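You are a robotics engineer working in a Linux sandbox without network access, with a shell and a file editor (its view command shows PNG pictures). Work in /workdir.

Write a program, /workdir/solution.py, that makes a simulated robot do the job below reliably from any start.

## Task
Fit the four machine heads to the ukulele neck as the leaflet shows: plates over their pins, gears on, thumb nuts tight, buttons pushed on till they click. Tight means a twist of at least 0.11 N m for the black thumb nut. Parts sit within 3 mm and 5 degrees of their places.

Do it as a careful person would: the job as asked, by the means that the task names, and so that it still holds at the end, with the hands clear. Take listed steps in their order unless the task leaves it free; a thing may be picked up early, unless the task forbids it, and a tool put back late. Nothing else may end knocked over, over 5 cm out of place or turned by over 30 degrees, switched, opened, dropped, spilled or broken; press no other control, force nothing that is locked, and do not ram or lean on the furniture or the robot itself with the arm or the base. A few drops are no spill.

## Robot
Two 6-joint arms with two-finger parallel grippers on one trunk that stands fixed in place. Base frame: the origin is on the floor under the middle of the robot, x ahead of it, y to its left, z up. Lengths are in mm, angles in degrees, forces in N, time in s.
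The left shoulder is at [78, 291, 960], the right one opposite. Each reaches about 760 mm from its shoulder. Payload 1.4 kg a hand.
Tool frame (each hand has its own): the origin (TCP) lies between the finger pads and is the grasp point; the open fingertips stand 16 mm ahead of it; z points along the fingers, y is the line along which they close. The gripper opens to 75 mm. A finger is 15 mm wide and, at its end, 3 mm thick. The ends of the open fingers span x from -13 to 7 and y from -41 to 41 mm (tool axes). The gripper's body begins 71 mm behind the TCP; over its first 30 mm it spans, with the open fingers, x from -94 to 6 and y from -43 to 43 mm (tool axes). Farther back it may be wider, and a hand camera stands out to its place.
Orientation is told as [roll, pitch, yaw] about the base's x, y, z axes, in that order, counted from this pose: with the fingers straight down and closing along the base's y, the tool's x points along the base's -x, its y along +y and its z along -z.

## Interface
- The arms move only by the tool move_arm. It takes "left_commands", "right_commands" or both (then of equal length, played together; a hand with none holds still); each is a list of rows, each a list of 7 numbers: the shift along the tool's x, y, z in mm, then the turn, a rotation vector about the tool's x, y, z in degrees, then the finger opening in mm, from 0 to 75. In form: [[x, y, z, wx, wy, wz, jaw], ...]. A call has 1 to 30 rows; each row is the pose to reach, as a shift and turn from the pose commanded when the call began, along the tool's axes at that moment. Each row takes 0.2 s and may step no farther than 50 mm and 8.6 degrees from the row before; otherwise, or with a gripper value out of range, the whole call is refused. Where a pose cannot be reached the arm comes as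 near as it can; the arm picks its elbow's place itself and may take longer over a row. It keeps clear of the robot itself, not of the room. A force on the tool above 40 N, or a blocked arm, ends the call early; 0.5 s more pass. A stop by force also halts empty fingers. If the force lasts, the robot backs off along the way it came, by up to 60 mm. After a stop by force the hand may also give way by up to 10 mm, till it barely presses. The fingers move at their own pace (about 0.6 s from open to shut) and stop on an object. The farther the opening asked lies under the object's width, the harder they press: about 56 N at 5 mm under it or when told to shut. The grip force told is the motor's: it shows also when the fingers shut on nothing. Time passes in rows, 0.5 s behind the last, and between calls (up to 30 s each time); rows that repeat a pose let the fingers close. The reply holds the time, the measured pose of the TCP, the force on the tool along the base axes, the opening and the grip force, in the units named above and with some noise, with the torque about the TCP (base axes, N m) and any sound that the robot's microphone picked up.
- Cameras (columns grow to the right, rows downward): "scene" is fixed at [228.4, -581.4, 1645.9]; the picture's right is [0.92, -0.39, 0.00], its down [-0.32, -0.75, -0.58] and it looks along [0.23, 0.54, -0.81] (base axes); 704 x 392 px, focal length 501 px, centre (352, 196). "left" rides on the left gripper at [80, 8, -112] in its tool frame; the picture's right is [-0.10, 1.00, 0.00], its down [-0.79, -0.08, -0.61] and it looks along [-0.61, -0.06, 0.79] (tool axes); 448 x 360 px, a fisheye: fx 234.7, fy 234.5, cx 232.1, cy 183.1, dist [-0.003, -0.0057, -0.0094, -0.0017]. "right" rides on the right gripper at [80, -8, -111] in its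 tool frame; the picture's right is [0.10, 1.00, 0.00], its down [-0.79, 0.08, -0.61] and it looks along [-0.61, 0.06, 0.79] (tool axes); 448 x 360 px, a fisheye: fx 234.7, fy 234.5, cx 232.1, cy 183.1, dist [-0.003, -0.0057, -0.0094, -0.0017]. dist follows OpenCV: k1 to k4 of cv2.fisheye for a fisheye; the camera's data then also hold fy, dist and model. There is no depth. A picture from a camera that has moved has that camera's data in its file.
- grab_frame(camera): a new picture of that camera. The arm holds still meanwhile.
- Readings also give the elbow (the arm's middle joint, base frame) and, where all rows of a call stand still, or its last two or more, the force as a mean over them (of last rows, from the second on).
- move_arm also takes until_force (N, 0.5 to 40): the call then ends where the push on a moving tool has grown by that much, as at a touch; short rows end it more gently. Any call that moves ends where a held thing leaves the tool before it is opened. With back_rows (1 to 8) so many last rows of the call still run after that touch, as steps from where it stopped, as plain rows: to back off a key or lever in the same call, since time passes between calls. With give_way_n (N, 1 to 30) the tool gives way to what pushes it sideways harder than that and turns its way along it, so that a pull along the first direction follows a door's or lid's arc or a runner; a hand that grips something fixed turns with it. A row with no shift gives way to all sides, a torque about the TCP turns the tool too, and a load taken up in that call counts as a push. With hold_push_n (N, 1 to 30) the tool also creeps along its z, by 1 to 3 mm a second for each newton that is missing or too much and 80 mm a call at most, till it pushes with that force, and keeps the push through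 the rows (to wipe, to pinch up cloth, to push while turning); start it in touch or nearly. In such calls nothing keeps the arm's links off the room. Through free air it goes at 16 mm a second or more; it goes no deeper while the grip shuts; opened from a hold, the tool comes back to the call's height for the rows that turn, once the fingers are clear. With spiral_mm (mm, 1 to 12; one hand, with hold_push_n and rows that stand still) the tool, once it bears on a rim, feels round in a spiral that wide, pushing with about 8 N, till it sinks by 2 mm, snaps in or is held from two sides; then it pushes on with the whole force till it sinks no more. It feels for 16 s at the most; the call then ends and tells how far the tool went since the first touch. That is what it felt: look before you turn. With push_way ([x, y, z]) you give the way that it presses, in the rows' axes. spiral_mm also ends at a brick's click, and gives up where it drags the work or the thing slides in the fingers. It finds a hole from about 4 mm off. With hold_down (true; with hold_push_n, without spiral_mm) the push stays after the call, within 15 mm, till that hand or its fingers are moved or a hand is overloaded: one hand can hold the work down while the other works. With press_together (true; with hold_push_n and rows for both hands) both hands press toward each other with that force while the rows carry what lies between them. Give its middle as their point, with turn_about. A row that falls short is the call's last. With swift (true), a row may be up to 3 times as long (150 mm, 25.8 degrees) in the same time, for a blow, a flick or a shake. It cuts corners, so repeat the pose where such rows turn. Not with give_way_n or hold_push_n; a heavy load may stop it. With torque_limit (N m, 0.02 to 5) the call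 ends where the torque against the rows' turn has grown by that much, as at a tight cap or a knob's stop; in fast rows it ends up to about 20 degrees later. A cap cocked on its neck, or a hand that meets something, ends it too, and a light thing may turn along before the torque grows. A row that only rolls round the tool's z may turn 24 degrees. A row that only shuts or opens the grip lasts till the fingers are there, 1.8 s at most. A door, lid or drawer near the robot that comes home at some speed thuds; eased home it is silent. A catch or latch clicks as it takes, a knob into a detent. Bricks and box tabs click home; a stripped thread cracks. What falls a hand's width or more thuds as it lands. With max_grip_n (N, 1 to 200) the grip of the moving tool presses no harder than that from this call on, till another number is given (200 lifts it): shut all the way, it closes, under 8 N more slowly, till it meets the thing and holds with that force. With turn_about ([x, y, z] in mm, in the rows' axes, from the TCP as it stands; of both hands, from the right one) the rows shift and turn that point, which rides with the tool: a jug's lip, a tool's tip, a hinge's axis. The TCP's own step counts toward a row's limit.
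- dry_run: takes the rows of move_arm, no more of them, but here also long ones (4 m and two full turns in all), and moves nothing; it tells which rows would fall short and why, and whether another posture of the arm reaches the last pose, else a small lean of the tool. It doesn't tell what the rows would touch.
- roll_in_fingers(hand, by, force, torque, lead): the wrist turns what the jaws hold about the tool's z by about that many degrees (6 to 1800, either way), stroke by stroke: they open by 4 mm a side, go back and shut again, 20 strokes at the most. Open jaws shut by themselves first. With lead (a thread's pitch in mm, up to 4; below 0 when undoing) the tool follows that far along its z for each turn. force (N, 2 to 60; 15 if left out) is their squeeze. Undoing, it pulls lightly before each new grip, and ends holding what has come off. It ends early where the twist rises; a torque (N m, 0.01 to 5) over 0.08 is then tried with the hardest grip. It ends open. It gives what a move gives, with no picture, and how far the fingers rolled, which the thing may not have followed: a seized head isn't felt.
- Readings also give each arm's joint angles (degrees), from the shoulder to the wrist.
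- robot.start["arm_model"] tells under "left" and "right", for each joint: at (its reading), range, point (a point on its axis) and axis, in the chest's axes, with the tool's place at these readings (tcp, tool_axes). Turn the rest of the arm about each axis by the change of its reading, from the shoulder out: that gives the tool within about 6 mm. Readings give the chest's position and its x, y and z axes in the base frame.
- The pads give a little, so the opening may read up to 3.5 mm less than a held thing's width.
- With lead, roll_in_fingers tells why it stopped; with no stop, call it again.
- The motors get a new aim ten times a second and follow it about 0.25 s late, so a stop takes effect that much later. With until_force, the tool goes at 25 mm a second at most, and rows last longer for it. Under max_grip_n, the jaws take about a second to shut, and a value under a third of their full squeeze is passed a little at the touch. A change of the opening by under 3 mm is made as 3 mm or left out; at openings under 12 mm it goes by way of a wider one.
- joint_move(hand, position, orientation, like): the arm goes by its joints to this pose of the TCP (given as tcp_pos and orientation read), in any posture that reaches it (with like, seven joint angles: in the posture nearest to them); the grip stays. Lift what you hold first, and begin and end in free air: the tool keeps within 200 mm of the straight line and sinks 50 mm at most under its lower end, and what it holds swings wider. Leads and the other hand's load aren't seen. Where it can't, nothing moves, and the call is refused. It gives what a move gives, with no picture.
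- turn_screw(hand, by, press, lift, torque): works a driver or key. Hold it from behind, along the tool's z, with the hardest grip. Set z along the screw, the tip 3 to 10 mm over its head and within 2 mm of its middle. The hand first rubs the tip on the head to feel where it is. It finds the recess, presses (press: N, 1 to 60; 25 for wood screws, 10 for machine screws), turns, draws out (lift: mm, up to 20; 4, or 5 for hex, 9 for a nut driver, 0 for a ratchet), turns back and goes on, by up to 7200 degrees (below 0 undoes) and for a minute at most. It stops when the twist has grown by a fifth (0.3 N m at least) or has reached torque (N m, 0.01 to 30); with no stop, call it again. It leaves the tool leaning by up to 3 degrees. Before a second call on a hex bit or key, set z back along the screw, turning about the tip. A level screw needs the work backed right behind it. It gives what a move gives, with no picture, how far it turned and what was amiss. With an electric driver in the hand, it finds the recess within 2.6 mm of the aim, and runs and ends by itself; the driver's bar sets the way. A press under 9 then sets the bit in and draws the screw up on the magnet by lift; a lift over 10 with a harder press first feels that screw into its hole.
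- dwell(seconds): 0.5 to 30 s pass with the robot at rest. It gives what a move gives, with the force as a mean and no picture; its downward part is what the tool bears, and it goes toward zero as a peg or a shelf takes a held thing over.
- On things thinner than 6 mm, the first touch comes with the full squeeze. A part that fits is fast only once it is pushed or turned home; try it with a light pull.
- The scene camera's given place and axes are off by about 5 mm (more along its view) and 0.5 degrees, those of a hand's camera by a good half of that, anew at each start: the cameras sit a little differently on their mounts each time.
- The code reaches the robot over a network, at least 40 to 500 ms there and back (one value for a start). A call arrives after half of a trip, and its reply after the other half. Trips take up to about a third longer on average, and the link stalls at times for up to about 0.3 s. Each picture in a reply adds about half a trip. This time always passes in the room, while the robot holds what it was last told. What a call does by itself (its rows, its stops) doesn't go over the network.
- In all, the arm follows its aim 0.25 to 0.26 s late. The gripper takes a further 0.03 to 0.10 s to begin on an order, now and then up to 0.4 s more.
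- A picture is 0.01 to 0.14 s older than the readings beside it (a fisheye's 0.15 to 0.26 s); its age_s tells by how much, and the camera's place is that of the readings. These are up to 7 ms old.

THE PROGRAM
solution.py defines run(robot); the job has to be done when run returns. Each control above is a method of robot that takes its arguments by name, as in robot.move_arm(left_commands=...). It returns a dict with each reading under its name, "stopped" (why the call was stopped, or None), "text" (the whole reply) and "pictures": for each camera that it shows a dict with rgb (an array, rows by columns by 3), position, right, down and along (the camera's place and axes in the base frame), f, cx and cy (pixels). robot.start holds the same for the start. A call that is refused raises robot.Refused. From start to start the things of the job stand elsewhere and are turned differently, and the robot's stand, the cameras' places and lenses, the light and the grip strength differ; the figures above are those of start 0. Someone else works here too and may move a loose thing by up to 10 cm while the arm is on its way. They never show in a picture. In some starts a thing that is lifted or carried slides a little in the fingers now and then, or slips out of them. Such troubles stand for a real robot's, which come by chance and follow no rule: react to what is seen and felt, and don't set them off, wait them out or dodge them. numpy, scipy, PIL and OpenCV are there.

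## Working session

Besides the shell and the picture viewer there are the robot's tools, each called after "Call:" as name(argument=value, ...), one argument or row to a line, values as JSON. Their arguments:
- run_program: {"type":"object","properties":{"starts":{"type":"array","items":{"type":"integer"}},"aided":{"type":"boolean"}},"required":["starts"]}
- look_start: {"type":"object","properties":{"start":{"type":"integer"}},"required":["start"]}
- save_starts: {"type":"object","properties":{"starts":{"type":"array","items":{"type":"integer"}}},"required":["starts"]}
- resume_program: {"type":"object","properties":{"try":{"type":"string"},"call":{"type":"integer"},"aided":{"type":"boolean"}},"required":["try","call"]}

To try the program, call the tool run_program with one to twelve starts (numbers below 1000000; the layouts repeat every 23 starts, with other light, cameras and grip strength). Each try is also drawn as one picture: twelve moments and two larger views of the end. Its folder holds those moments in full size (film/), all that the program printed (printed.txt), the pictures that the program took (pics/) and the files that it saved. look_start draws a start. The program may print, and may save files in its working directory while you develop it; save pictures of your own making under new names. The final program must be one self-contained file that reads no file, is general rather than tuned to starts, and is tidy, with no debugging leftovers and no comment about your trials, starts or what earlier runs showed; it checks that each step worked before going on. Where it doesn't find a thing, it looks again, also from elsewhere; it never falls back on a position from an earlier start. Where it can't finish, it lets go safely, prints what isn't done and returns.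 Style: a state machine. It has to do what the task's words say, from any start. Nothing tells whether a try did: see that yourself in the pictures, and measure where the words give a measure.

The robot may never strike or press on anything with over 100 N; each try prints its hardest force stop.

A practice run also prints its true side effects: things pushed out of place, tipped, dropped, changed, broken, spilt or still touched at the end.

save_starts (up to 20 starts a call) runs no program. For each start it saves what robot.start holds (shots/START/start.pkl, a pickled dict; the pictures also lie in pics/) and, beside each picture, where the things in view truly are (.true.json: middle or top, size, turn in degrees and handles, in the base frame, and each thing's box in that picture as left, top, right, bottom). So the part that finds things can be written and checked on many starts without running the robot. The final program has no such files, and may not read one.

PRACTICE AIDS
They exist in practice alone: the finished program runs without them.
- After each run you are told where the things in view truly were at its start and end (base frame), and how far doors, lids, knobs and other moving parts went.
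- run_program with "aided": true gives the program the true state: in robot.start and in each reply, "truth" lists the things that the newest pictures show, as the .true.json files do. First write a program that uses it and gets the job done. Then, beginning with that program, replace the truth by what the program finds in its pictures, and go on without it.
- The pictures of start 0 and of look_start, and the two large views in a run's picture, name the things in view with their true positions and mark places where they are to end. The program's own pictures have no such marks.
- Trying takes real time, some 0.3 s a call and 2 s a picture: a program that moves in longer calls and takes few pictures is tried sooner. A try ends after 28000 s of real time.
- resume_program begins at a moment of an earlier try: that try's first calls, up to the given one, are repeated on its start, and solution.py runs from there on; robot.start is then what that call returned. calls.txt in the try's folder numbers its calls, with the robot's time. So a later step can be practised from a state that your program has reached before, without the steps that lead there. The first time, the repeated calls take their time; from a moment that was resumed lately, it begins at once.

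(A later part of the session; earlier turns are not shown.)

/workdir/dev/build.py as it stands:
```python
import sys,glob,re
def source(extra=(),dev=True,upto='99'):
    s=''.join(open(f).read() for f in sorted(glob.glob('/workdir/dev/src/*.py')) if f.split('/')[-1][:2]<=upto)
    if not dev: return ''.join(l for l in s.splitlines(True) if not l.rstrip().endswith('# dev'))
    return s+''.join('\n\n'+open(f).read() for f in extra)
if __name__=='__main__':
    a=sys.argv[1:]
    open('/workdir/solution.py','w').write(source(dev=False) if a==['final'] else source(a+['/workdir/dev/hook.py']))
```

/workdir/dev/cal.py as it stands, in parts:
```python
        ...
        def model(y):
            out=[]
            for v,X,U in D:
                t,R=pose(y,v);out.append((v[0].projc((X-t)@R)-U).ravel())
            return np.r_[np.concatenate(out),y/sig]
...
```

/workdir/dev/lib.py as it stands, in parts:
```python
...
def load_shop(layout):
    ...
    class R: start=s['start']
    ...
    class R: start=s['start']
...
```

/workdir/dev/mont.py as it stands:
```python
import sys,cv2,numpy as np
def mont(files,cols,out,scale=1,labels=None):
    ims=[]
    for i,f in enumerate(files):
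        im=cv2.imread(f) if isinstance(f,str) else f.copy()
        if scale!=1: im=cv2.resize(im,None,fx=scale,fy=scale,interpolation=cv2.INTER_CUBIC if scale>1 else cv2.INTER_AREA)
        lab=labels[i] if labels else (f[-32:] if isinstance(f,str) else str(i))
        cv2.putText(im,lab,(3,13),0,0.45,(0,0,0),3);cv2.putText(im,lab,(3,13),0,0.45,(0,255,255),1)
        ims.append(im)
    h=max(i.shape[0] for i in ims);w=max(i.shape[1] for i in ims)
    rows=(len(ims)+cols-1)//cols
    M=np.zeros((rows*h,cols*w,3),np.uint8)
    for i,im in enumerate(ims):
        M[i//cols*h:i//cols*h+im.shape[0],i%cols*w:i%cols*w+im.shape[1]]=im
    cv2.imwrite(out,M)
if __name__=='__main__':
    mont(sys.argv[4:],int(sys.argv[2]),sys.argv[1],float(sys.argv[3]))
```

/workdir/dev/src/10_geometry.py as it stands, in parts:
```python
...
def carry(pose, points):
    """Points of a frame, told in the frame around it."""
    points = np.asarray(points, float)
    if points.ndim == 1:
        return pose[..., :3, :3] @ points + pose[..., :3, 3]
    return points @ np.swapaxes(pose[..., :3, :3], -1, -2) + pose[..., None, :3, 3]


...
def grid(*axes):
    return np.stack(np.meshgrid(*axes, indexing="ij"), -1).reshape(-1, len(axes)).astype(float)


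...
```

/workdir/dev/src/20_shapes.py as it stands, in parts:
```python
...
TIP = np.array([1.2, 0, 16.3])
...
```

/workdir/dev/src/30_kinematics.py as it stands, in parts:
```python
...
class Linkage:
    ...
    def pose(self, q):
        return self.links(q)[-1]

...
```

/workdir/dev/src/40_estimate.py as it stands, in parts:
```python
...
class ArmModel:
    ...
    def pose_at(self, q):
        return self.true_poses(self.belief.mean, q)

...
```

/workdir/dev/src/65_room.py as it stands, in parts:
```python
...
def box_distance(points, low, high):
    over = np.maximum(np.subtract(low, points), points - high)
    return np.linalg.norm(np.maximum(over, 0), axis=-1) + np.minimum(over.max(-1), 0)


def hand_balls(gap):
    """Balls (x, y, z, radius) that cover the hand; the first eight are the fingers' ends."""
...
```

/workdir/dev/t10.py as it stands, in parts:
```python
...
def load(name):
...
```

```bash
cd /workdir && grep "PLAN\|TROUBLE\|FOUND\|SLIDE" runs/041_start221/notes.txt | cut -c1-220 | head -50; cat dev/src/80_grasp.py
```

```text
[64 t=220] PLAN gear aside [ 395.27 -279.74  745.92] right 105.0 -10.0 False 17.6 5.37 [390.   -84.   741.92] 0 0
[71 t=241] TROUBLE the brass gear has gone
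[73 t=246] PLAN gear aside [ 395.91 -279.85  747.76] right 315.0 40.0 False 18.67 5.27 [390.   -84.   743.76] 0 0
[90 t=296] SLIDE [  99.55 -537.81  748.84] 17.61 [-43.3  25.    0. ] [0. 0. 0.]
[92 t=308] TROUBLE the right arm ended early: stopped in row 11 (right hand): the arm was blocked; the commanded pose is now the measured one
[93 t=310] TROUBLE the right arm ended early: stopped in row 3 (right hand): the arm was blocked; the commanded pose is now the measured one
[95 t=315] PLAN plate 0 [ 297.25 -341.56  748.84] right 0.0 15.0 True 7.96 4.71 [ 432.91 -307.79  792.96] 0 0
[118 t=380] SLIDE [ 213.4  -361.37  749.55] 10.16 [60.62 35.    0.  ] [0. 0. 0.]
[131 t=418] PLAN plate 1 [ 273.32 -326.74  749.51] right 0.0 5.0 True 6.43 2.39 [ 383.65 -355.38  793.64] 0 0
[151 t=471] SLIDE [ 167.48 -439.    748.86] 20.75 [141.42 141.42   0.  ] [0. 0. 0.]
[160 t=498] TROUBLE the right arm ended early: right hand out of reach, approached as far as the arm can
[162 t=502] TROUBLE the right arm ended early: right hand out of reach, approached as far as the arm can
[164 t=505] TROUBLE the right arm ended early: right hand out of reach, approached as far as the arm can
[174 t=538] FOUND ('plate', 0.83, 102.0, -538.0) ('plate', 0.79, 178.0, -437.0)
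[174 t=538] SLIDE [ 101.97 -538.12  749.06] 18.26 [-43.3  25.    0. ] [0. 0. 0.]
[182 t=566] TROUBLE the right arm ended early: right hand out of reach, approached as far as the arm can
[193 t=603] FOUND ('plate', 0.86, 176.0, -437.0) ('plate', 0.77, 76.0, -517.0)
[193 t=603] SLIDE [ 176.27 -437.31  749.17] 24.4 [141.42 141.42   0.  ] [0. 0. 0.]
[194 t=620] TROUBLE the right arm ended early: right hand out of reach, approached as far as the arm can
[202 t=644] FOUND ('plate', 0.77, 177.0, -437.0) ('plate', 0.77, 77.0, -517.0)
[202 t=644] SLIDE [  76.89 -516.72  749.16] 12.07 [-28.98   7.76   0.  ] [0. 0. 0.]
[204 t=659] TROUBLE the right arm ended early: stopped in row 16 (right hand): the arm was blocked (forearm on something outside); the commanded pose is now the measured one


# ------------------------------------------------------------------------------------- grasps

@dataclass(frozen=True)
class Kind:
    """How a kind of part is held, and where it ends in the frame of its seat."""
    name: str
    pinch: tuple  # where the pads take it, and the height of their lowest corner
    top: tuple  # where a fingertip can slide it
    width: float
    opening: float
    is_round: bool
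    home: tuple
    entry: tuple  # from its home to where the fitting begins
    leeway: tuple = ()  # how far aside, high and turned it may seem when it sits well
    threaded: float = 0  # a height over its home at which its hole is surely round the post
    rest: float = 0  # how high over its home it comes to rest

    @property
    def turns(self):
        """The headings, told from its x axis, from which the fingers can take it."""
        return np.arange(0, 360, 15.0 if self.is_round else 180.0)


KINDS = {
    "plate": Kind("machine head plate", (0, SHAFT_Y, PLATE_THICKNESS), (0, 5, PLATE_THICKNESS), 8, 18, False,
                  (0, 0, 0), (0, 0, 22), (2.5, 2, 4.5), 13),
    "gear": Kind("brass gear", (0, 0, 2), (0, 0, 8), 24, 38, True,
                 (0, 0, PLATE_THICKNESS), (0, 0, 20), (2.5, 4.5, 6), 11),
    "nut": Kind("thumb nut", (0, 0, 2), (0, 0, 10), 18, 32, True,
                (0, 0, PLATE_THICKNESS + 8), (0, 0, 11), (2.5, 2, 6), 6, 6.2),
    "button": Kind("tuning button", (-1, 0, 0), (0, 0, 9), 27.5, 41, False,
                   (-43.5, SHAFT_Y, SHAFT_Z - 4.5), (-15, 0, 0)),
}
TIPPED_KINDS = {"gear": replace(KINDS["gear"], pinch=(0, 0, 9), top=(0, 0, 24.4), is_round=False),
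                "nut": replace(KINDS["nut"], pinch=(0, 0, 6), top=(0, 0, 18.2), is_round=False)}
TILTS = np.arange(-30, 46, 5.0)
HEADINGS = np.arange(0, 360, 15.0)
HOVER = 35


def traits(part):
    return (TIPPED_KINDS if part.is_tipped else KINDS)[part.kind]


def top_of(part):
    return carry(part.pose, traits(part).top)


def grip_pose(place, heading, tilt):
    """The hand with its pads over a place and their lowest corner at its height."""
    pinch = np.stack(np.broadcast_arrays(np.interp(tilt, (0, 45), (-0.8, 2)), 0, 12), -1)
    pose = hand_pose(place, heading, tilt, pinch)
    pose[..., 2, 3] += np.asarray(place)[..., 2] - carry(pose, TOES)[..., 2].min(-1)
    return pose


def canted_pose(place, heading, tilt, cant, beyond):
    """Like grip_pose, with one finger lower than the other and the pads some way beyond the place."""
    shift = np.stack(np.broadcast_arrays(beyond, 0, 0.15 * np.abs(cant)), -1)
    return frame(place) @ spin(2, heading) @ frame(shift) @ spin(0, cant) @ grip_pose((0, 0, 0), 0, tilt)


def backed(hand, rise, slanted):
    """The hand that much higher: straight up, or drawn back along its fingers."""
    along = hand[..., :3, 2] / hand[..., 2:3, 2]
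    return frame(rise * np.where(np.expand_dims(slanted, -1), along, -DOWN)) @ hand


@dataclass
class Grasp:
    """An arm, with the hand's heading told from the part's x axis, its tilt and its opening, and more for tight corners."""
    arm: Arm
    turn: float
    tilt: float
    opening: float
    cant: float = 0
    beyond: float = 0
    is_slanted: bool = False

    def pose(self, part, rise=0):
        """The hand on the part, or so much higher on its way there."""
        hand = canted_pose(carry(part.pose, traits(part).pinch), yaw_of(part.pose) + self.turn, self.tilt, self.cant, self.beyond)
        return backed(hand, rise, self.is_slanted)


def awkwardness(shop, arm, ways, opening, skip=None, coming=(), least=1, least_spare=4.5):
    """What speaks against each way, a list of the hand's poses; infinite where it leaves too little room or reach.

    A way is dearer if it begins much like one that has failed."""
    q = arm.model.joints_for(np.array(ways))
    spare = arm.linkage.spare(q).min(0)
    room = np.where(spare > least_spare, 15.0, least)
    for postures in q:
        fit = room > least
        blocks = np.array_split(postures[fit], fit.sum() // 400 + 1)
        room[fit] = np.minimum(room[fit], np.concatenate([shop.clearance(arm, block, opening, skip, True, coming) for block in blocks]))
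    tightness = 20 / np.maximum(room, 1) + 3 * np.maximum(1 - room, 0)
    cost = np.where(room > least, tightness + 20 / np.clip(spare - 3, 0.6, 25), np.inf)
    for miss in shop.misses:
        near = np.linalg.norm(ways[0][..., :3, 3] - miss[:3, 3], axis=-1) < 20
        cost += 7 * near * ((ways[0][..., :3, :3] * miss[:3, :3]).sum((-1, -2)) > 1 + 2 * np.cos(np.radians(28)))
    return cost


def grasp_costs(shop, part, poses, entry=(0, 0, 0), finished=False):
    """The costs of holding a part at these poses, over arm, pose, turn and tilt.

    They can be told for the neck as it is, or as finished as it may be when the part's turn comes."""
    kind, coming = traits(part), ("plate", part.kind) * finished
    hands = grip_pose(carry(poses, kind.pinch)[:, None, None], (yaw_of(poses)[:, None] + kind.turns)[..., None], TILTS)
    taste = np.abs(TILTS - 8) / 12
    if poses[:, 2, 3].min(initial=np.inf) < shop.neck.pose[2, 3] - 20:
        ways = [hands, raised(hands, HOVER), raised(hands, NECK_HEIGHT + SHAFT_Z)]
        taste = taste + np.where(shop.is_roofed(part, poses, coming), np.inf, 0)[:, None, None]
    else:
        before = frame(poses[:, :3, :3] @ np.array(entry, float))[:, None, None] @ hands
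        ways = [hands, raised(before, 10 if any(entry) else HOVER)] + [before] * bool(entry[0])
        taste = taste + 2.5 * sum(shop.crowding(hands, gap, part) for gap in (kind.width, kind.opening - 3))
    least_spare = 1.5 if entry[0] else 4.5  # the far shafts may lie at the very end of the arms' reach
    return np.array([awkwardness(shop, arm, ways, kind.opening, part, coming, 1, least_spare) + taste for arm in shop.arms])


def taking_costs(shop, part, finished=False):
    """Like grasp_costs where the part lies, and dearer where something would hide it from the camera."""
    kind, costs = traits(part), grasp_costs(shop, part, part.pose[None], finished=finished)
    hands = grip_pose(carry(part.pose, kind.pinch), (yaw_of(part.pose) + kind.turns)[:, None], TILTS)
    eyes, top = (raised(hands, 25) @ shop.arms[0].model.mount)[..., None, :3, 3], top_of(part)
    rays = top + (eyes - top) * np.linspace(0.15, 0.7, 8)[:, None]
    return costs + 10 * (np.minimum(shop.distances(rays), shop.from_neck(rays)).min(-1) < 3)


def free_spots(shop, part):
    """Bare places on the bench, well apart, where a part can be set down."""
    heights = shop.heights
    room = heights.spread(heights.bare).ravel()
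    for other in shop.parts:
        if other is not part and other.parent is shop.bench:
            room = np.minimum(room, np.linalg.norm(heights.cells - other.middle[:2], axis=1) - other.shape.radius)
    room = np.minimum(room, shop.beside_neck(np.c_[heights.cells, np.zeros(len(room))]) - 15)
    reach = np.array([np.linalg.norm(heights.cells - arm.linkage.foot[:2], axis=1) for arm in shop.arms])
    merit = np.minimum(room, part.shape.radius + 25) - 0.08 * np.abs(reach - 390).min(0) - 0.03 * reach.max(0)
    merit[room < part.shape.radius + 6] = -np.inf
    spots = []
    while len(spots) < 10 and np.isfinite(merit.max()):
        spots.append(heights.cells[merit.argmax()])
        merit[np.linalg.norm(heights.cells - spots[-1], axis=1) < 55] = -np.inf
    return np.array(spots).reshape(-1, 2)


def spot_poses(shop, part, spots, options):
    """The part's poses for options of (the spot's number, yaw)."""
    centres = np.c_[spots[options[:, 0].astype(int)], np.full(len(options), shop.bench.pose[2, 3])]
    return frame(centres) @ spin(2, options[:, 1]) @ flat(*-part.shape.middle[:2])


@dataclass
class Plan:
    """How to take a part, and the level pose to bring it to: its home, a stop on the bench, or None for any bare spot."""
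    grasp: Grasp
    goal: np.ndarray
    direct: bool
    cost: float
    taking: float


def plan_move(shop, part, home, whim=0, stops=True, aside=False, fitting=None):
    """The cheapest grasp that gets a part home, if need be by setting it down and taking it anew.

    A whim varies the choice, so that what has failed isn't tried in just the same way. A part that
    is moved aside goes only as far as a stop that the finished neck will leave free. For one that
    is to serve as a tool, fitting tells what speaks against each hold."""
    kind = traits(part)

    def by_hold(costs):
        """A round part is held alike from every heading."""
        return costs.min(2, keepdims=True) if kind.is_round else costs

    taking = taking_costs(shop, part)
    taking += whim * shop.random.uniform(0, 1, taking.shape)
    if fitting is None:
        fitting = grasp_costs(shop, part, home[None], kind.entry)
    goals, ending, onward = home[None], fitting, np.array([np.inf if aside else 0])
    if stops and np.isfinite(taking.min()) and (taking + by_hold(fitting) + onward).min() > 16:
        spots = free_spots(shop, part)
        poses = spot_poses(shop, part, spots, grid(np.arange(len(spots)), [0] if kind.is_round else HEADINGS))
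        resting = grasp_costs(shop, part, poses, finished=aside)
        holds, rest = by_hold(resting), np.minimum(by_hold(fitting), 50 if aside else np.inf)
        for _ in range(2):
            after = (holds + rest).min((0, 2, 3)) + 4
            rest = np.minimum(rest, (holds + after[:, None, None]).min(1, keepdims=True, initial=np.inf))
        goals, ending, onward = np.concatenate([goals, poses]), np.concatenate([fitting, resting], 1), np.append(onward, after)
    total = taking + by_hold(ending) + onward[:, None, None]
    side, goal, turn, tilt = np.unravel_index(total.argmin(), total.shape)
    swivel = kind.turns[ending[side, goal, :, tilt].argmin()] - kind.turns[turn] if kind.is_round else 0
    grasp = Grasp(shop.arms[side], kind.turns[turn], TILTS[tilt], kind.opening)
    first = taking[side, 0, turn, tilt] if np.isfinite(total.min()) else taking.min()
    return Plan(grasp, goals[goal] @ spin(2, swivel), goal == 0, total.min(), first)


def bites(part, hands):
    """For each pose of a hand, how far both pads reach to either side of a round part's middle, below its top."""
    outline = [(x, z) for z, back in ((17.6, -4), (15.5, -5), (13, -7.5), (10, -10.5), (7, -13.5)) for x in np.linspace(back, 6.7, 5)]
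    reaches = []
    for y in np.array((-0.5, 0.5)) * traits(part).width:
        pad = carry(hands, np.insert(outline, 1, y, axis=1)) - top_of(part)
        along = (pad * unit(np.cross(hands[:, :3, 1], DOWN))[:, None]).sum(-1)
        reaches += [np.where(pad[..., 2] < -1, way * along, -9).max(1) for way in (-1, 1)]
    return np.min(reaches, axis=0)


def plan_nip(shop, part, whim):
    """The best way to take a round part out of a corner with the edges of the pads. The fingers may graze.

    A hand that leans back comes in along its fingers, and so passes under an edge."""
    kind, nips = traits(part), []
    options = grid(np.arange(0, 360, 7.5), np.arange(-30, 53, 2), span(10, 5), np.arange(-4.5, 5, 1.5))
    hands = canted_pose(carry(part.pose, kind.pinch), yaw_of(part.pose) + options[:, 0], *options.T[1:])
    bite = bites(part, hands)
    taste = np.abs(options[:, 1] - 8) / 12 + (options[:, 2] / 5) ** 2 + 2 * np.maximum(4 - bite, 0) ** 2 + 4
    options, hands, taste = options[bite > 1], hands[bite > 1], taste[bite > 1] + whim * shop.random.uniform(0, 1, (bite > 1).sum())
    ways = [backed(hands, rise, options[:, 1] < 0) for rise in (0, 15, HOVER)]
    for arm in shop.arms:
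        costs = awkwardness(shop, arm, ways + [raised(ways[-1], 18)], kind.width + 10, part, least=-2) + taste
        turn, tilt, cant, beyond = options[costs.argmin()]
        nips.append(Plan(Grasp(arm, turn, tilt, kind.width + 10, cant, beyond, tilt < 0), None, False, costs.min(), costs.min()))
    return min(nips, key=lambda nip: nip.cost)
```

```bash
cd /workdir && cat dev/t44.py; ls dev/t4[5-9].py; cat dev/t45.py dev/t46.py; cat dev/src/82_slide.py
```

```text
from replay import *
_send=Arm.send;SH=[]
def send(s,p,*a,**k):
    n=s.robot.n;aim=s.aim;out=_send(s,p,*a,**k)
    if out:
        shop=SH[0];p=np.array(p);print('call',s.robot.n,out[:70]);print('  read q',s.model.q,'raw',s.reply[s.side+'_joint angles'],'F',s.force,'tip',carry(s.pose,TIP),'z',s.pose[:3,2],'x',s.pose[:3,0])
        print('  first',p[0],'last',p[-1],len(p),'spare',s.linkage.spare(p).min())
        print('  room now',shop.clearance(s,s.model.q,s.gap,working=True),shop.clearance(s,s.model.q,s.gap),'along',shop.clearance(s,p[::max(len(p)//8,1)],s.gap,working=True).round())
        print('  ',{k:v for k,v in s.reply.items() if 'reach' in k or 'short' in k})
        K[s.robot.n]=(s.model.q,p)
    return out
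K={}
Arm.send=send
def go(r):
    j=Job(r);SH.append(j.shop);j.run()
r,T=replay(sys.argv[1],go)
pickle.dump(K,open('/tmp/K.pkl','wb'))
print(SH[0].arms[1].linkage.limits.T,SH[0].arms[1].linkage.foot)
dev/t45.py
dev/t46.py
dev/t47.py
from lib import *
import re,collections
_,out=pickle.load(open('runs/042_start14/probe.pkl','rb'))
print(collections.Counter(re.sub(r'[\d.]+','N',t)[:150] for p,t in out).most_common(8))
shop=load_shop(114);L=shop.arms[1].linkage;b=hand_balls(0)
rows=[]
for p,t in out:
    m=re.search(r"short by ([\d.]+) mm",t);short=float(m.group(1)) if m and 'body' in t else 0
    d=box_distance(carry(p,b[:,:3]),PLATFORM.corners.min(0),PLATFORM.corners.max(0))-b[:,3];q=L.joints(p)
    rows.append((d.min(),d.argmin(),short,'refused' in t,*q,*carry(p,TIP),*b[d.argmin()]))
rows=np.array(rows);rows=rows[rows[:,3]==0]
for lo in range(0,55,5):
    s=rows[(rows[:,0]>=lo)&(rows[:,0]<lo+5)];print(lo,len(s),(s[:,2]>0).sum())
bad=rows[rows[:,2]>0];print(bad[np.argsort(-bad[:,0])][:32].round(0)[:,[0,2,4,5,6,7,8,9,10,11,12,13,14,15,16]].astype(int))
K=pickle.load(open('/tmp/K.pkl','rb'))
for n,row in ((160,2),(162,1),(164,3),(182,6),(194,29)):
    q=K[n][1][row];p=L.pose(q);d=box_distance(carry(p,b[:,:3]),PLATFORM.corners.min(0),PLATFORM.corners.max(0))-b[:,3]
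    dt=box_distance(carry(shop.arms[1].model.pose_at(q),b[:,:3]),PLATFORM.corners.min(0),PLATFORM.corners.max(0))-b[:,3]
    print(n,q.round(),d.min().round(),b[d.argmin()],'true',dt.min().round())
from lib import *
import re,collections
_,out=pickle.load(open('runs/042_start14/probe.pkl','rb'))
for t,c in collections.Counter(re.sub(r'[\d.]+','N',t)[100:] for p,t in out if 'body' in t).most_common(6): print(c,t)
shop=load_shop(114);L=shop.arms[1].linkage;b=hand_balls(0)
lo,hi=PLATFORM.corners.min(0),PLATFORM.corners.max(0)
P=np.array([p for p,t in out]);ok=np.array(['every row' in t for p,t in out]);bad=np.array(['body' in t and 'no clear' in t for p,t in out])
# largest ball at each tool point that all reachable poses allow
G=grid(np.arange(-100,101,10),np.arange(-60,61,10),np.arange(-260,11,10))
D=box_distance(carry(P,G),lo,hi);R=D[ok].min(0)
cover=D[bad]<R-0.01;print(ok.sum(),bad.sum(),'coverable',cover.any(1).sum())
left=np.ones(bad.sum(),bool)
for _ in range(8):
    k=(cover[left]&(R>5)).sum(0).argmax();print(G[k],R[k].round(1),(cover[left,k]).sum());left&=~cover[:,k]
print('own balls: least margin in reachable poses');d=box_distance(carry(P,b[:,:3]),lo,hi)-b[:,3]
print(np.c_[b,d[ok].min(0)][-12:].round(0))
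q=L.joints(P[bad][left]);print(np.c_[q,carry(P[bad][left],TIP),d[bad][left].min(1)].round().astype(int)[:25])


# --------------------------------------------------------------- sliding parts out of corners


@dataclass
class Slide:
    """An arm's pose with a fingertip on a part's top, that point of the tool, where it presses, and the way to go."""
    arm: Arm = None
    hand: np.ndarray = None
    toe: np.ndarray = None
    aside: np.ndarray = None
    shift: np.ndarray = None
    cost: float = np.inf


def pokes(arm, part, aside):
    """The shut hand in all manner of attitudes with its lowest point on a part, those points, and what speaks against each.

    A gear is drawn by a corner that dips into its hole, a nut by a level edge that hooks over its rim."""
    place, options = top_of(part) + aside, grid(np.arange(-50, 71, 4), span(45, 9), span(108, 18))
    hands = spin(2, bearing(place - arm.linkage.foot)) @ spin(1, 180 - options[:, 0]) @ spin(0, options[:, 1]) @ spin(2, options[:, 2])
    heights = carry(hands, SHUT_TOES)[..., 2]
    heights -= heights.min(1, keepdims=True)
    toes, sharpness = np.exp(-heights) @ SHUT_TOES / np.exp(-heights).sum(1, keepdims=True), np.sort(heights)[:, 1]
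    if aside[2]:
        taste = 10 * np.linalg.norm(hands[:, :2, 2] - 0.75 * unit(aside[:2]), axis=1) + sharpness
    else:
        taste = (180 - lean_of(hands)) / 15 + 3 * np.maximum(3 - sharpness, 0) * (part.kind == "gear")
    return frame(place) @ hands @ frame(-toes), toes, taste


def toeholds(part, shifts):
    """Where a fingertip may press, told from the middle of a part's top, and what speaks against it for each shift.

    A nut does not follow a fingertip on its top: it is raked by its far rim. On a gear, the fingertip
    is best set down beyond the hole, so that it slips in on its way."""
    if part.shape is SHAPES["nut"]:
        ways = np.pad(circle(1, len(HEADINGS)), ((0, 0), (0, 1)))
        return [(2 * DOWN - 12 * way, np.where(unit(shifts) @ way > 0.99, 20, np.inf)) for way in ways]
    asides = np.pad(circle(6.3, 8), ((1, 0), (0, 1)))
    pull = unit(shifts) * (part.shape is SHAPES["gear"])
    return [(aside, np.linalg.norm(aside) * (5 if part.is_tipped else 0.6) + pull @ aside) for aside in asides]


def ways_out(shop, part):
    """Shifts along the bench by which a part meets nothing and ends on bare wood, and the costs of taking it there."""
    lengths = np.arange(10, 301, 10)
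    shifts = np.pad(circle(1, len(HEADINGS)), ((0, 0), (0, 1)))[:, None] * lengths[:, None]
    points = np.pad(shifts, ((0, 0), (1, 0), (0, 0)))[:, :, None] + carry(part.pose, part.shape.dots)
    local = carry(inverse(shop.neck.pose), points)
    room = np.minimum(shop.distances(points), box_distance(local[..., :2], *CRADLE))
    room = np.minimum(room, shop.from_parts(points, [part] + [other for other in shop.parts if other.trust < 0.4])).min(-1)
    free = np.cumprod(room[:, 1:] > np.minimum(room[:, :1] - 1, 5), axis=1) > 0
    free &= shop.heights.at(shop.heights.spread(shop.heights.bare), part.middle + shifts) > part.shape.radius
    free &= np.isin(lengths, (30, 50, 70, 100, 130, 160, 200, 250, 300))
    shifts, room = shifts[free], room[:, 1:][free]
    if not len(shifts):
        return shifts, np.zeros(0)
    taking = [grasp_costs(shop, part, frame(shifts * share) @ part.pose, finished=True).min((0, 2, 3)) for share in (0.8, 1)]
    costs = np.max(taking, axis=0) + np.linalg.norm(shifts, axis=1) / 25 + np.maximum(14 - room, 0) / 2
    in_two_stages = (costs + np.linalg.norm(shifts[:, None] - shifts, axis=-1) / 8).min(1) + 25
    return shifts, np.minimum(costs, in_two_stages)


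def plan_slide(shop, part):
    """The best way to slide a part, with a fingertip on its top, to where a hand can take it."""
    def hindrance(arm, ways):
        return awkwardness(shop, arm, ways + [raised(ways[-1], 22)], 0, part, least=-1)

    (shifts, onward), best = ways_out(shop, part), Slide()
    if not len(shifts):
        return best
    options = sorted(((aside, onward + cost) for aside, cost in toeholds(part, shifts)), key=lambda option: option[1].min())
    for (aside, after), arm in itertools.product(options, shop.arms):
        if not after.min() + 5 < best.cost:
            break
        hands, toes, taste = pokes(arm, part, aside)
        first = hindrance(arm, [hands]) + taste
        kept = np.argsort(first)[:min(np.isfinite(first).sum(), 40)]
        for number in np.argsort(after)[:20]:
            if len(kept) and first.min() + 2 + after[number] < best.cost:
                ways = [frame(shifts[number] * share) @ hands[kept] for share in np.linspace(0, 1, 6)]
                cost = hindrance(arm, ways) + first[kept] + after[number]
                if cost.min() < best.cost:
                    best = Slide(arm, hands[kept[cost.argmin()]], toes[kept[cost.argmin()]], aside, shifts[number], cost.min())
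    return best


def plan_fetch(shop, part, home, aside):
    """How to take a part, or else how to slide it to where it can be taken.

    What few views show is carved out too wide, so as a last resort the hand may come nearer to it."""
    for shop.heights.excess in (0, 7, 14, 21) if part.trust > LIKELY else [0]:
        plan = plan_move(shop, part, home, int(part.balks), aside=aside or part.is_tipped)
        if (plan.taking > 18 or shop.beside_neck(part.middle) < 20) and shop.on_bench(part) and traits(part).is_round:
            nip = plan_nip(shop, part, int(part.balks))
            plan = nip if nip.taking < plan.taking + 3 * (not plan.direct) else plan
        if plan.taking > 25 and shop.on_bench(part):
            way_out = plan_slide(shop, part)
            plan = way_out if way_out.cost < plan.taking + 5 else plan
        if np.isfinite(plan.cost):
            break
    note("excess", shop.heights.excess) if shop.heights.excess else 0  # dev
    shop.heights.excess = 0
    return plan


def drag(shop, part, plan, shift):
    """Put the fingertip on the part and draw it along."""
    arm, place = plan.arm, top_of(part) + plan.aside
    hand = frame(place - carry(plan.hand, plan.toe)) @ plan.hand
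    for height in (8, 3):
        arm.glide(raised(hand, height), plan.toe)
    arm.glide(hand, plan.toe, 3 * DOWN)
    toe = carry(inverse(part.pose) @ arm.pose, plan.toe)
    note("poke", toe, plan.aside, arm.force)  # dev
    missed = toe[2] < traits(part).top[2] - 6 and not plan.aside[2]
    if not missed:
        place, shares = carry(arm.pose, plan.toe), np.linspace(0, 1, int(np.linalg.norm(shift) / 5) + 2)
        q = arm.model.joints_for(frame(np.outer(shares, shift)) @ hand)
        arm.play([row + arm.strain(row, plan.toe, 3.5 * DOWN + 1.2 * unit(shift)) for row in q])
        moved = (carry(arm.pose, plan.toe) - place) * (1, 1, 0)
        note("slid", moved, shift, arm.force)  # dev
        lay(shop, part, frame(moved) @ part.pose, 2)
        arm.move([arm.model.q])
    arm.lift(22)
    if missed:
        raise Missing(f"the fingertip finds no {KINDS[part.kind].name}")


def slide(shop, part, plan):
    """Slide a part in strides, looking after each whether it has come along."""
    goal, stride, shape = part.middle + plan.shift, 20 if part.kind == "nut" else 70, part.shape
    for _ in range(int(np.linalg.norm(plan.shift) / stride) + 3):
        left = (goal - part.middle) * (1, 1, 0)
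        if np.linalg.norm(left) < 10 or part.shape is not shape or unit(left) @ unit(plan.shift) < 0.7:
            break
        drag(shop, part, plan, unit(left) * min(np.linalg.norm(left), stride))
        view, part.is_shy = shop.look(plan.arm), False
        if (plan.aside[2] or shop.shows(view, part)) and not confirm(shop, view, part, 3):
            raise Missing(f"the {KINDS[part.kind].name} has not come along")


def sweeps(shop, part):
    """A plate's ways, from above to above, on which its shaft's end sweeps a part out, and what speaks against each."""
    shifts, onward = ways_out(shop, part)
    if not np.isfinite(onward.min(initial=np.inf)):
        raise Trouble(f"there is no way out for the {KINDS[part.kind].name}")
    numbers, sides, pitches = grid(np.argsort(onward)[:4], (-90, 90), np.arange(10, 46, 5)).T
    shifts, onward = shifts[numbers.astype(int)], onward[numbers.astype(int)]
    facing = flat(*part.middle[:2], shop.bench.pose[2, 3] + 2) @ spin(2, bearing(shifts) + sides)
    plates = facing @ flat(-8, 0) @ spin(1, -pitches) @ frame(-SHAFT_TIP)
    out, back = 10 * facing[:, :3, 0], -(part.shape.radius + 7) * unit(shifts)
    stops = [back + out - 45 * DOWN, back + out, *np.linspace(back, back + shifts + 6 * unit(shifts), 6)]
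    ways = frame(np.array(stops + [stop + shifts for stop in stops[1::-1]])) @ plates
    dots = carry(ways, SHAPES["plate"].dots)
    room = np.minimum(shop.distances(dots), shop.from_parts(dots, [part])).min((0, 2))
    room = np.minimum(room, shop.beside_neck(dots[[0, -1]]).min((0, 2)))
    return ways, onward + np.where(room > -2, (6 - np.minimum(room, 6)) ** 2 / 3, np.inf) + pitches / 8


def plan_rake(shop, part):
    """How to take a loose plate so that it can sweep a part out, and which one."""
    (ways, costs), kind = sweeps(shop, part), KINDS["plate"]
    hands = ways[:, None, None] @ grip_pose(kind.pinch, kind.turns[:, None], TILTS)[:, :, None]
    using = np.array([awkwardness(shop, arm, hands, kind.width, part, least=-1) + costs for arm in shop.arms]).min(-1)
    plans = [(plan_move(shop, plate, plate.pose, int(plate.balks), fitting=using[:, None]), plate) for plate in shop.loose(["plate"], LIKELY)]
    plans = [(plan, plate) for plan, plate in plans if np.isfinite(plan.cost)]
    if not plans:
        raise Trouble(f"nothing gets at the {KINDS[part.kind].name}")
    return min(plans, key=lambda pair: pair[0].cost)


def sweep(shop, arm, part):
    """Sweep a part out from under the headstock's edge with the shaft of the held plate."""
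    ways, costs = sweeps(shop, part)
    costs += awkwardness(shop, arm, hand_for(arm, ways), KINDS["plate"].width, part, least=-2)
    if not np.isfinite(costs.min()):
        raise Trouble(f"the plate's shaft does not get at the {KINDS[part.kind].name}")
    way = ways[:, costs.argmin()]
    shop.travel(arm, hand_for(arm, way[0]))
    check_hold(shop, arm)
    hands, point = hand_for(arm, way), carry(arm.held.seen_from(arm.model), SHAFT_TIP)
    for hand in hands[1:3]:
        arm.glide(hand, point, step=5)
        note("sweep at", twist_of(inverse(hand) @ arm.pose), arm.force)  # dev
    rows = arm.between(arm.model.joints_for(hands[3:-2]), 5)
    arm.play(arm.rocked([row + arm.strain(row, point, DOWN) for row in rows], point))
    note("swept to", twist_of(inverse(hands[-3]) @ arm.pose), arm.force)  # dev
    arm.move(arm.model.joints_for(hands[-2:]), step=8)
    lay(shop, part, way[-1] @ inverse(way[0]) @ part.pose, 2)


def wanted_room(shop, button, homes, most):
    """How far the leaflet should go back for a hand to bring the buttons to their homes, even if it is 3 mm nearer than it seems."""
    local, costs = shop.leaflet.local, []
    for distance in np.unique(np.clip((0, 20, 32, 42), 0, max(most, 0))):
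        shop.leaflet.local = local @ flat(distance - 3, 0)
        cost = grasp_costs(shop, button, homes, KINDS["button"].entry).min((0, 2, 3)).max()
        costs.append((min(cost, 60) + 6 * (distance > 0) + distance / 10, distance))
    shop.leaflet.local = local
    return min(costs)[1]


def plan_push(shop, distance):
    """The arm and its pose with the shut fingers on the leaflet, as squarely on its middle as may be."""
    options, way = grid(span(40, 20), (70, 100, 130), span(60, 15), (25, 38, 50)), shop.leaflet.pose[:3, 0]
    places = carry(shop.leaflet.pose @ spin(1, 30), np.c_[np.zeros(len(options)), options[:, :2]])
    hands = hand_pose(places, bearing(way) + options[:, 2], options[:, 3])
    costs = []
    for arm in shop.arms:
        q = arm.model.joints_for(frame(np.outer((-25, distance + 25), way))[:, None] @ hands)
        spare, room = arm.linkage.spare(q).min(0), shop.clearance(arm, q[0], 0)
        taste = (np.abs(options - (0, 100, 0, 38)) / (10, 30, 20, 12)).sum(1)
        costs.append(np.where((spare > 3) & (room > 15), taste + 20 / np.clip(spare, 3, 25), np.inf))
    if not np.isfinite(np.min(costs)):
        raise Trouble("no hand gets at the leaflet")
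    side, option = np.unravel_index(np.argmin(costs), np.shape(costs))
    note("PUSH AT", side, options[option], distance)  # dev
    return shop.arms[side], hands[option]


def push_leaflet(shop, arm, hand, distance):
    """Push the leaflet back a little."""
    leaflet = shop.leaflet
    place, way = carry(hand, TIP), leaflet.pose[:3, 0]
    before = frame(-20 * way - 15 * DOWN) @ hand
    shop.park(shop.other(arm))
    shop.travel(arm, before, 0)
    shop.look(arm)
    for depth in np.arange(-10, distance + 25, 5):
        arm.glide(frame(depth * way) @ hand)
        moved = (carry(arm.pose, TIP) - place) @ way
        note("LEAF", depth, moved, arm.force)  # dev
        if moved > distance - 4 or np.linalg.norm(arm.force) > 9:
            break
    leaflet.put(shop.bench, leaflet.seen_from(shop.bench) @ flat(max(moved, 0), 0), [3, 3, 0, 0, 0, 1.5])
    arm.glide(before, step=8)
    shop.measure(shop.look(arm), leaflet, 0.4)
    note("LEAFLET", twist_of(leaflet.seen_from(shop.neck)))  # dev
```

```bash
cd /workdir && cat > dev/t48.py <<'EOF'
from lib import *
import re,collections
_,out=pickle.load(open('runs/042_start14/probe.pkl','rb'))
shop=load_shop(114);L=shop.arms[1].linkage;b=hand_balls(0)
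P=np.array([p for p,t in out]);ok=np.array(['every row' in t for p,t in out]);bad=np.array(['body' in t and 'no clear' in t for p,t in out])
K=pickle.load(open('/tmp/K.pkl','rb'))
F=np.array([shop.arms[1].model.pose_at(K[n][1][row]) for n,row in ((160,2),(162,1),(164,3),(182,6),(194,29))])
FR=np.array([L.pose(K[n][1][row]) for n,row in ((160,2),(162,1),(164,3),(182,6),(194,29))])
print(ok.sum(),bad.sum(),len(P))
for z0,z1 in ((850,897),(820,885),(805,885),(790,885),(770,885),(805,860)):
    f=lambda P:(box_distance(carry(P,b[:,:3]),(-65,-412,z0),(165,412,z1))-b[:,3]).min(1)
    d=f(P)
    print(z0,z1,'fail rows true',f(F).round(),'read',f(FR).round(),' | '.join(f'm{m}: bad passed {(d[bad]>m+1).sum()} ok lost {(d[ok]<=m+1).sum()}' for m in (8,12,16,20,24)))
EOF
cd dev && timeout 200 python3 t48.py 2>&1 | tail; cd ..; timeout 200 python3 dev/t48.py 2>&1 | tail -8
```

```text
Traceback (most recent call last):
  File "/workdir/dev/t48.py", line 3, in <module>
    _,out=pickle.load(open('runs/042_start14/probe.pkl','rb'))
                      ~~~~^^^^^^^^^^^^^^^^^^^^^^^^^^^^^^^^^^^
FileNotFoundError: [Errno 2] No such file or directory: 'runs/042_start14/probe.pkl'
306 88 420
850 897 fail rows true [21. 22. 20. 24. 27.] read [19. 20. 18. 16. 27.] m8: bad passed 70 ok lost 30 | m12: bad passed 50 ok lost 52 | m16: bad passed 38 ok lost 59 | m20: bad passed 27 ok lost 85 | m24: bad passed 21 ok lost 109
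820 885 fail rows true [21. 22. 20. 24. 31.] read [18. 20. 18. 16. 34.] m8: bad passed 67 ok lost 19 | m12: bad passed 51 ok lost 34 | m16: bad passed 37 ok lost 51 | m20: bad passed 30 ok lost 72 | m24: bad passed 21 ok lost 97
805 885 fail rows true [21. 22. 20. 24. 31.] read [18. 20. 18. 16. 34.] m8: bad passed 63 ok lost 19 | m12: bad passed 49 ok lost 34 | m16: bad passed 35 ok lost 51 | m20: bad passed 29 ok lost 75 | m24: bad passed 21 ok lost 97
790 885 fail rows true [21. 22. 20. 24. 31.] read [18. 20. 18. 16. 34.] m8: bad passed 63 ok lost 19 | m12: bad passed 46 ok lost 34 | m16: bad passed 35 ok lost 51 | m20: bad passed 29 ok lost 75 | m24: bad passed 21 ok lost 97
770 885 fail rows true [21. 22. 20. 24. 31.] read [18. 20. 18. 16. 34.] m8: bad passed 61 ok lost 19 | m12: bad passed 44 ok lost 35 | m16: bad passed 34 ok lost 51 | m20: bad passed 29 ok lost 75 | m24: bad passed 20 ok lost 97
805 860 fail rows true [21. 22. 22. 24. 33.] read [18. 20. 19. 16. 37.] m8: bad passed 66 ok lost 11 | m12: bad passed 54 ok lost 18 | m16: bad passed 43 ok lost 29 | m20: bad passed 37 ok lost 44 | m24: bad passed 33 ok lost 59
```

```bash
cd /workdir && cat > dev/t49.py <<'EOF'
from lib import *
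import re,collections
_,out=pickle.load(open('runs/042_start14/probe.pkl','rb'))
shop=load_shop(114);L=shop.arms[1].linkage;b=hand_balls(0)
P=np.array([p for p,t in out]);ok=np.array(['every row' in t for p,t in out]);bad=np.array(['body' in t and 'no clear' in t for p,t in out])
K=pickle.load(open('/tmp/K.pkl','rb'))
FR=np.array([L.pose(K[n][1][row]) for n,row in ((160,2),(162,1),(164,3),(182,6),(194,29))])
G=grid(np.arange(-100,101,10),np.arange(-40,41,20),np.arange(-260,11,10))
for z0,z1 in ((850,897),(820,885),(805,860),(780,860),(780,840)):
    lo,hi=(-65,-412,z0),(165,412,z1)
    D=box_distance(carry(P,G),lo,hi);R=np.sort(D[ok],0)[3]
    cover=D[bad]<R-0.01;DF=box_distance(carry(FR,G),lo,hi)
    left=np.ones(bad.sum(),bool);print(z0,z1)
    for _ in range(4):
        k=(cover[left]&(R>5)).sum(0).argmax();print('  ',G[k],R[k].round(1),(cover[left,k]).sum(),(DF[:,k]-R[k]).round());left&=~cover[:,k]
    k=(DF-R).max(0).argmin();print('   for fails',G[k],R[k].round(1),(DF[:,k]-R[k]).round(),cover[:,k].sum())
print(np.c_[carry(FR,TIP),FR[:,:3,2],FR[:,:3,0]].round(2))
EOF
timeout 200 python3 dev/t49.py 2>&1 | tail -40
```

```text
850 897
   [ 10. -40. -90.] 30.5 22 [-15. -14. -17.  23.  76.]
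   [-20.   0. -40.] 49.2 16 [28. 20. 11. 72.  8.]
   [-20.  40. -90.] 34.9 11 [ 65.  62.  60. 100.   9.]
   [  80.   20. -180.] 10.2 7 [103. 104. 109.  44. 146.]
   for fails [ -20.    0. -130.] 63.3 [10.  9.  9. 32. 34.] 13
820 885
   [-10.   0. -40.] 45.9 29 [ 8.  3. -1. 62.  9.]
   [ -50.    0. -100.] 74.3 15 [13. 14. 12. 43. 19.]
   [-10. -40. -90.] 37.8 12 [-7. -4. -7. 26. 70.]
   [  90.   20. -170.] 10.2 8 [107. 108. 113.  43. 151.]
   for fails [ -20.    0. -120.] 64.7 [ 6.  6.  5. 32. 33.] 12
805 860
   [-30.   0. -50.] 64.5 37 [-2. -1. -4. 50.  1.]
   [-20. -40. -80.] 48.1 11 [-10.  -8.  -9.  23.  63.]
   [ 20. -40.  10.] 13.3 8 [35. 22. 10. 78. 72.]
   [ 100.    0. -140.] 18.3 8 [ 83.  84.  91.  15. 149.]
   for fails [-20. -20. -70.] 57.0 [-11.  -9. -12.  32.  32.] 25
780 860
   [-30.   0. -50.] 64.5 37 [-2. -1. -4. 50.  1.]
   [-20. -40. -80.] 48.1 11 [-10.  -8.  -9.  23.  63.]
   [ 100.    0. -140.] 18.3 8 [ 83.  84.  91.  15. 149.]
   [-30.  40. -70.] 45.0 7 [53. 53. 50. 99. 14.]
   for fails [-20. -20. -70.] 57.0 [-11.  -9. -12.  32.  32.] 25
780 840
   [-30.   0. -50.] 65.0 33 [-3. -1. -4. 50.  9.]
   [  0. -40. -50.] 39.1 13 [-24. -21. -24.  26.  61.]
   [-40.  40. -70.] 49.2 7 [ 54.  54.  51. 100.  31.]
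   [-10.  20.  10.] 29.1 7 [ 38.  30.  22. 105.  -5.]
   for fails [-20. -20. -60.] 59.4 [-15. -13. -16.  32.  32.] 30
[[ 188.03 -433.18  740.72   -0.15    0.17   -0.97    0.47    0.88    0.08]
 [ 180.09 -437.4   753.83   -0.17    0.15   -0.97    0.48    0.88    0.06]
 [ 180.34 -432.82  765.45   -0.17    0.17   -0.97    0.48    0.88    0.07]
 [  72.91 -521.27  741.8    -0.16   -0.17   -0.97    0.81    0.54   -0.23]
 [ 191.96 -443.6   815.21   -0.17    0.16   -0.97   -0.69   -0.73    0.  ]]
```

```bash
cd /workdir && cat dev/t38.py dev/map.py; sed -n 125,140p dev/src/20_shapes.py; ls cache* dev/cache* 2>/dev/null | head -40; grep -n "def load_shop" -A25 dev/lib.py; nproc
```

```text
"python3 dev/t38.py RUN ncalls out: replay and store the shop as a mock layout"
from replay import *
r,T=replay(sys.argv[1],lambda r:Job(r).run(),int(sys.argv[2]))
shop=r.shop
print(open('/workdir/dev/cache.py').read() if len(sys.argv)>4 else '')
pickle.dump(dict(start=r.start,arms={(a.side,n):shop.belief.mean[shop.belief.blocks[a.side,n]] for a in shop.arms for n in ArmModel.DOUBTS},bench=shop.bench.pose,neck=shop.neck.pose,leaflet=shop.leaflet.pose,parts=[(p.kind,p.pose,p.trust) for p in shop.parts],heights=shop.heights.__dict__),open(f'/workdir/out/shops/{sys.argv[3]}.pkl','wb'))
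"python3 dev/map.py L x y half ... top view of what the shop knows"
from lib import *
ims=[]
A=list(map(int,sys.argv[1:]))
for L,x,y,h in zip(*[iter(A)]*4):
    shop=load_shop(L);H=shop.heights;S=500;z=S/2/h
    px=grid(np.arange(S),np.arange(S));w=np.c_[x-(px[:,0]-S/2)/z,y-(px[:,1]-S/2)/z]
    top=sum(H.at(l,w)*1.0 for l in H.layers);im=np.zeros((S*S,3));im[:]=60;im[H.at(H.bare,w)]=(110,150,170)
    hi=np.max([H.at(l,w)*(k+1) for k,l in enumerate(H.layers)],0);im[hi>0]=cv2.applyColorMap((hi*20).astype(np.uint8)[:,None],cv2.COLORMAP_JET)[hi>0,0]
    im=im.reshape(S,S,3).astype(np.uint8);f=lambda p:np.c_[S/2-(p[:,1]-y)*z,S/2-(p[:,0]-x)*z].astype(np.int32)
    for sh,p,c in [(NECK,shop.neck.pose,(40,60,160)),(LEAFLET,shop.leaflet.pose,(255,255,255)),(PLATFORM,np.eye(4),(0,0,0))]+[(p.shape,p.pose,(0,255,0) if p.trust>.55 else (255,0,255)) for p in shop.parts]:
        for s in sh.body: cv2.polylines(im,[cv2.convexHull(f(carry(p,s.corners)))],True,c,1,cv2.LINE_AA)
    for p in shop.parts: cv2.putText(im,f'{p.kind[0]}{p.trust:.2f}',tuple(map(int,f(p.middle[None])[0]+(8,-8))),0,.4,(255,255,255),1,cv2.LINE_AA)
    for a in shop.arms: cv2.circle(im,tuple(map(int,f(a.linkage.foot[None])[0])),8,(0,0,255),-1)
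    ims.append(label(im,f'L{L}'))
sheet(ims,3)
BUTTON = mirrored([(13.5, 6.1), (1.8, 13.4), (-1, 13.5), (-8, 12.4), (-11.2, 10.3), (-13, 7), (-13.5, 3)])

NECK = Shape(
    [Solid(prism(HEADSTOCK[HEADSTOCK[:, 1] > -100], -15.7, -1.2), "wood"),
     Solid(box((-23, 23), (-380, -92), (-23, 1)), None)]
    + [Solid(lathe([(3, 10.1), (3, 16.3), (2.2, POST_HEIGHT)], *seat[:2, 3]), "post") for seat in SEATS])
SHEET = carry(spin(1, 30), box((0, 3), (-210, 210), (0, 297)))
LEAFLET = Shape([Solid(SHEET, "paper")], bulk=[Solid(np.vstack([SHEET, box([190], (-210, 210), (0, 3))]), None)])
CRADLE = (-30, -400), (30, 95.5)  # its corners, seen from above
PLATFORM = Shape([Solid(box((-65, 165), (-412, 412), (850, 897)), None)])
SHAPES = {
    "plate": Shape(
        [Solid(box((-15.7, 15.7), (-22.7, 20.8), (0, PLATE_THICKNESS)), "steel"),
         Solid(box((-15.7, -12.7), (-21.6, -12), (0, 12.3)), "steel"),
         Solid(box((12.7, 15.7), (-21.6, -12), (0, 12.3)), "steel"),
         Solid(rod(4, -12.7, 12.7, SHAFT_Y, SHAFT_Z), "steel"),
dev/cache.py
dev/cachev.py
49:def load_shop(layout):
50-    "a shop as surveyed, without views"
51-    s=pickle.load(open(f'/workdir/out/shops/{layout}.pkl','rb'))
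52-    class R: start=s['start']
53-    shop=Shop(R())
54-    for k,v in s['arms'].items(): shop.belief.mean[shop.belief.blocks[k]]=v
55-    shop.bench=Thing(shop.belief,'bench',None,None,s['bench'],np.zeros(6))
56-    shop.neck=Thing(shop.belief,'neck',NECK,shop.bench,inverse(s['bench'])@s['neck'],np.zeros(6))
57-    shop.leaflet=Thing(shop.belief,'leaflet',LEAFLET,shop.bench,inverse(s['bench'])@s['leaflet'],np.zeros(6))
58-    for kind,pose,trust in s['parts']:
59-        p=Thing(shop.belief,kind,SHAPES[kind],shop.bench,inverse(s['bench'])@pose,np.zeros(6));p.trust=trust;shop.parts.append(p)
60-    shop.heights=Heights.__new__(Heights);shop.heights.__dict__.update(s['heights'])
61-    if hasattr(Heights,"wall_in"): shop.heights.wall_in()
62-    return shop
63-NAMES={'machine head':'plate','brass gear':'gear','black thumb nut':'nut','tuning button':'button'}
64-def truths(layout):
65-    out={}
66-    for f in glob.glob(f'/workdir/shots/{layout}/pics/*.true.json'):
67-        d=json.load(open(f));d=d if isinstance(d,list) else next(v for v in d.values() if isinstance(v,list))
68-        for t in d: out[t['name'],tuple(t['centre'])]=t
69-    return list(out.values())
70-def load_views(layout,when='late'):
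71-    s=pickle.load(open(f'/workdir/out/shops/v{layout}.pkl','rb'));w=s[when]
72-    class R: start=s['start']
73-    shop=Shop(R())
74-    for k,v in w['arms'].items(): shop.belief.mean[shop.belief.blocks[k]]=v
2
```

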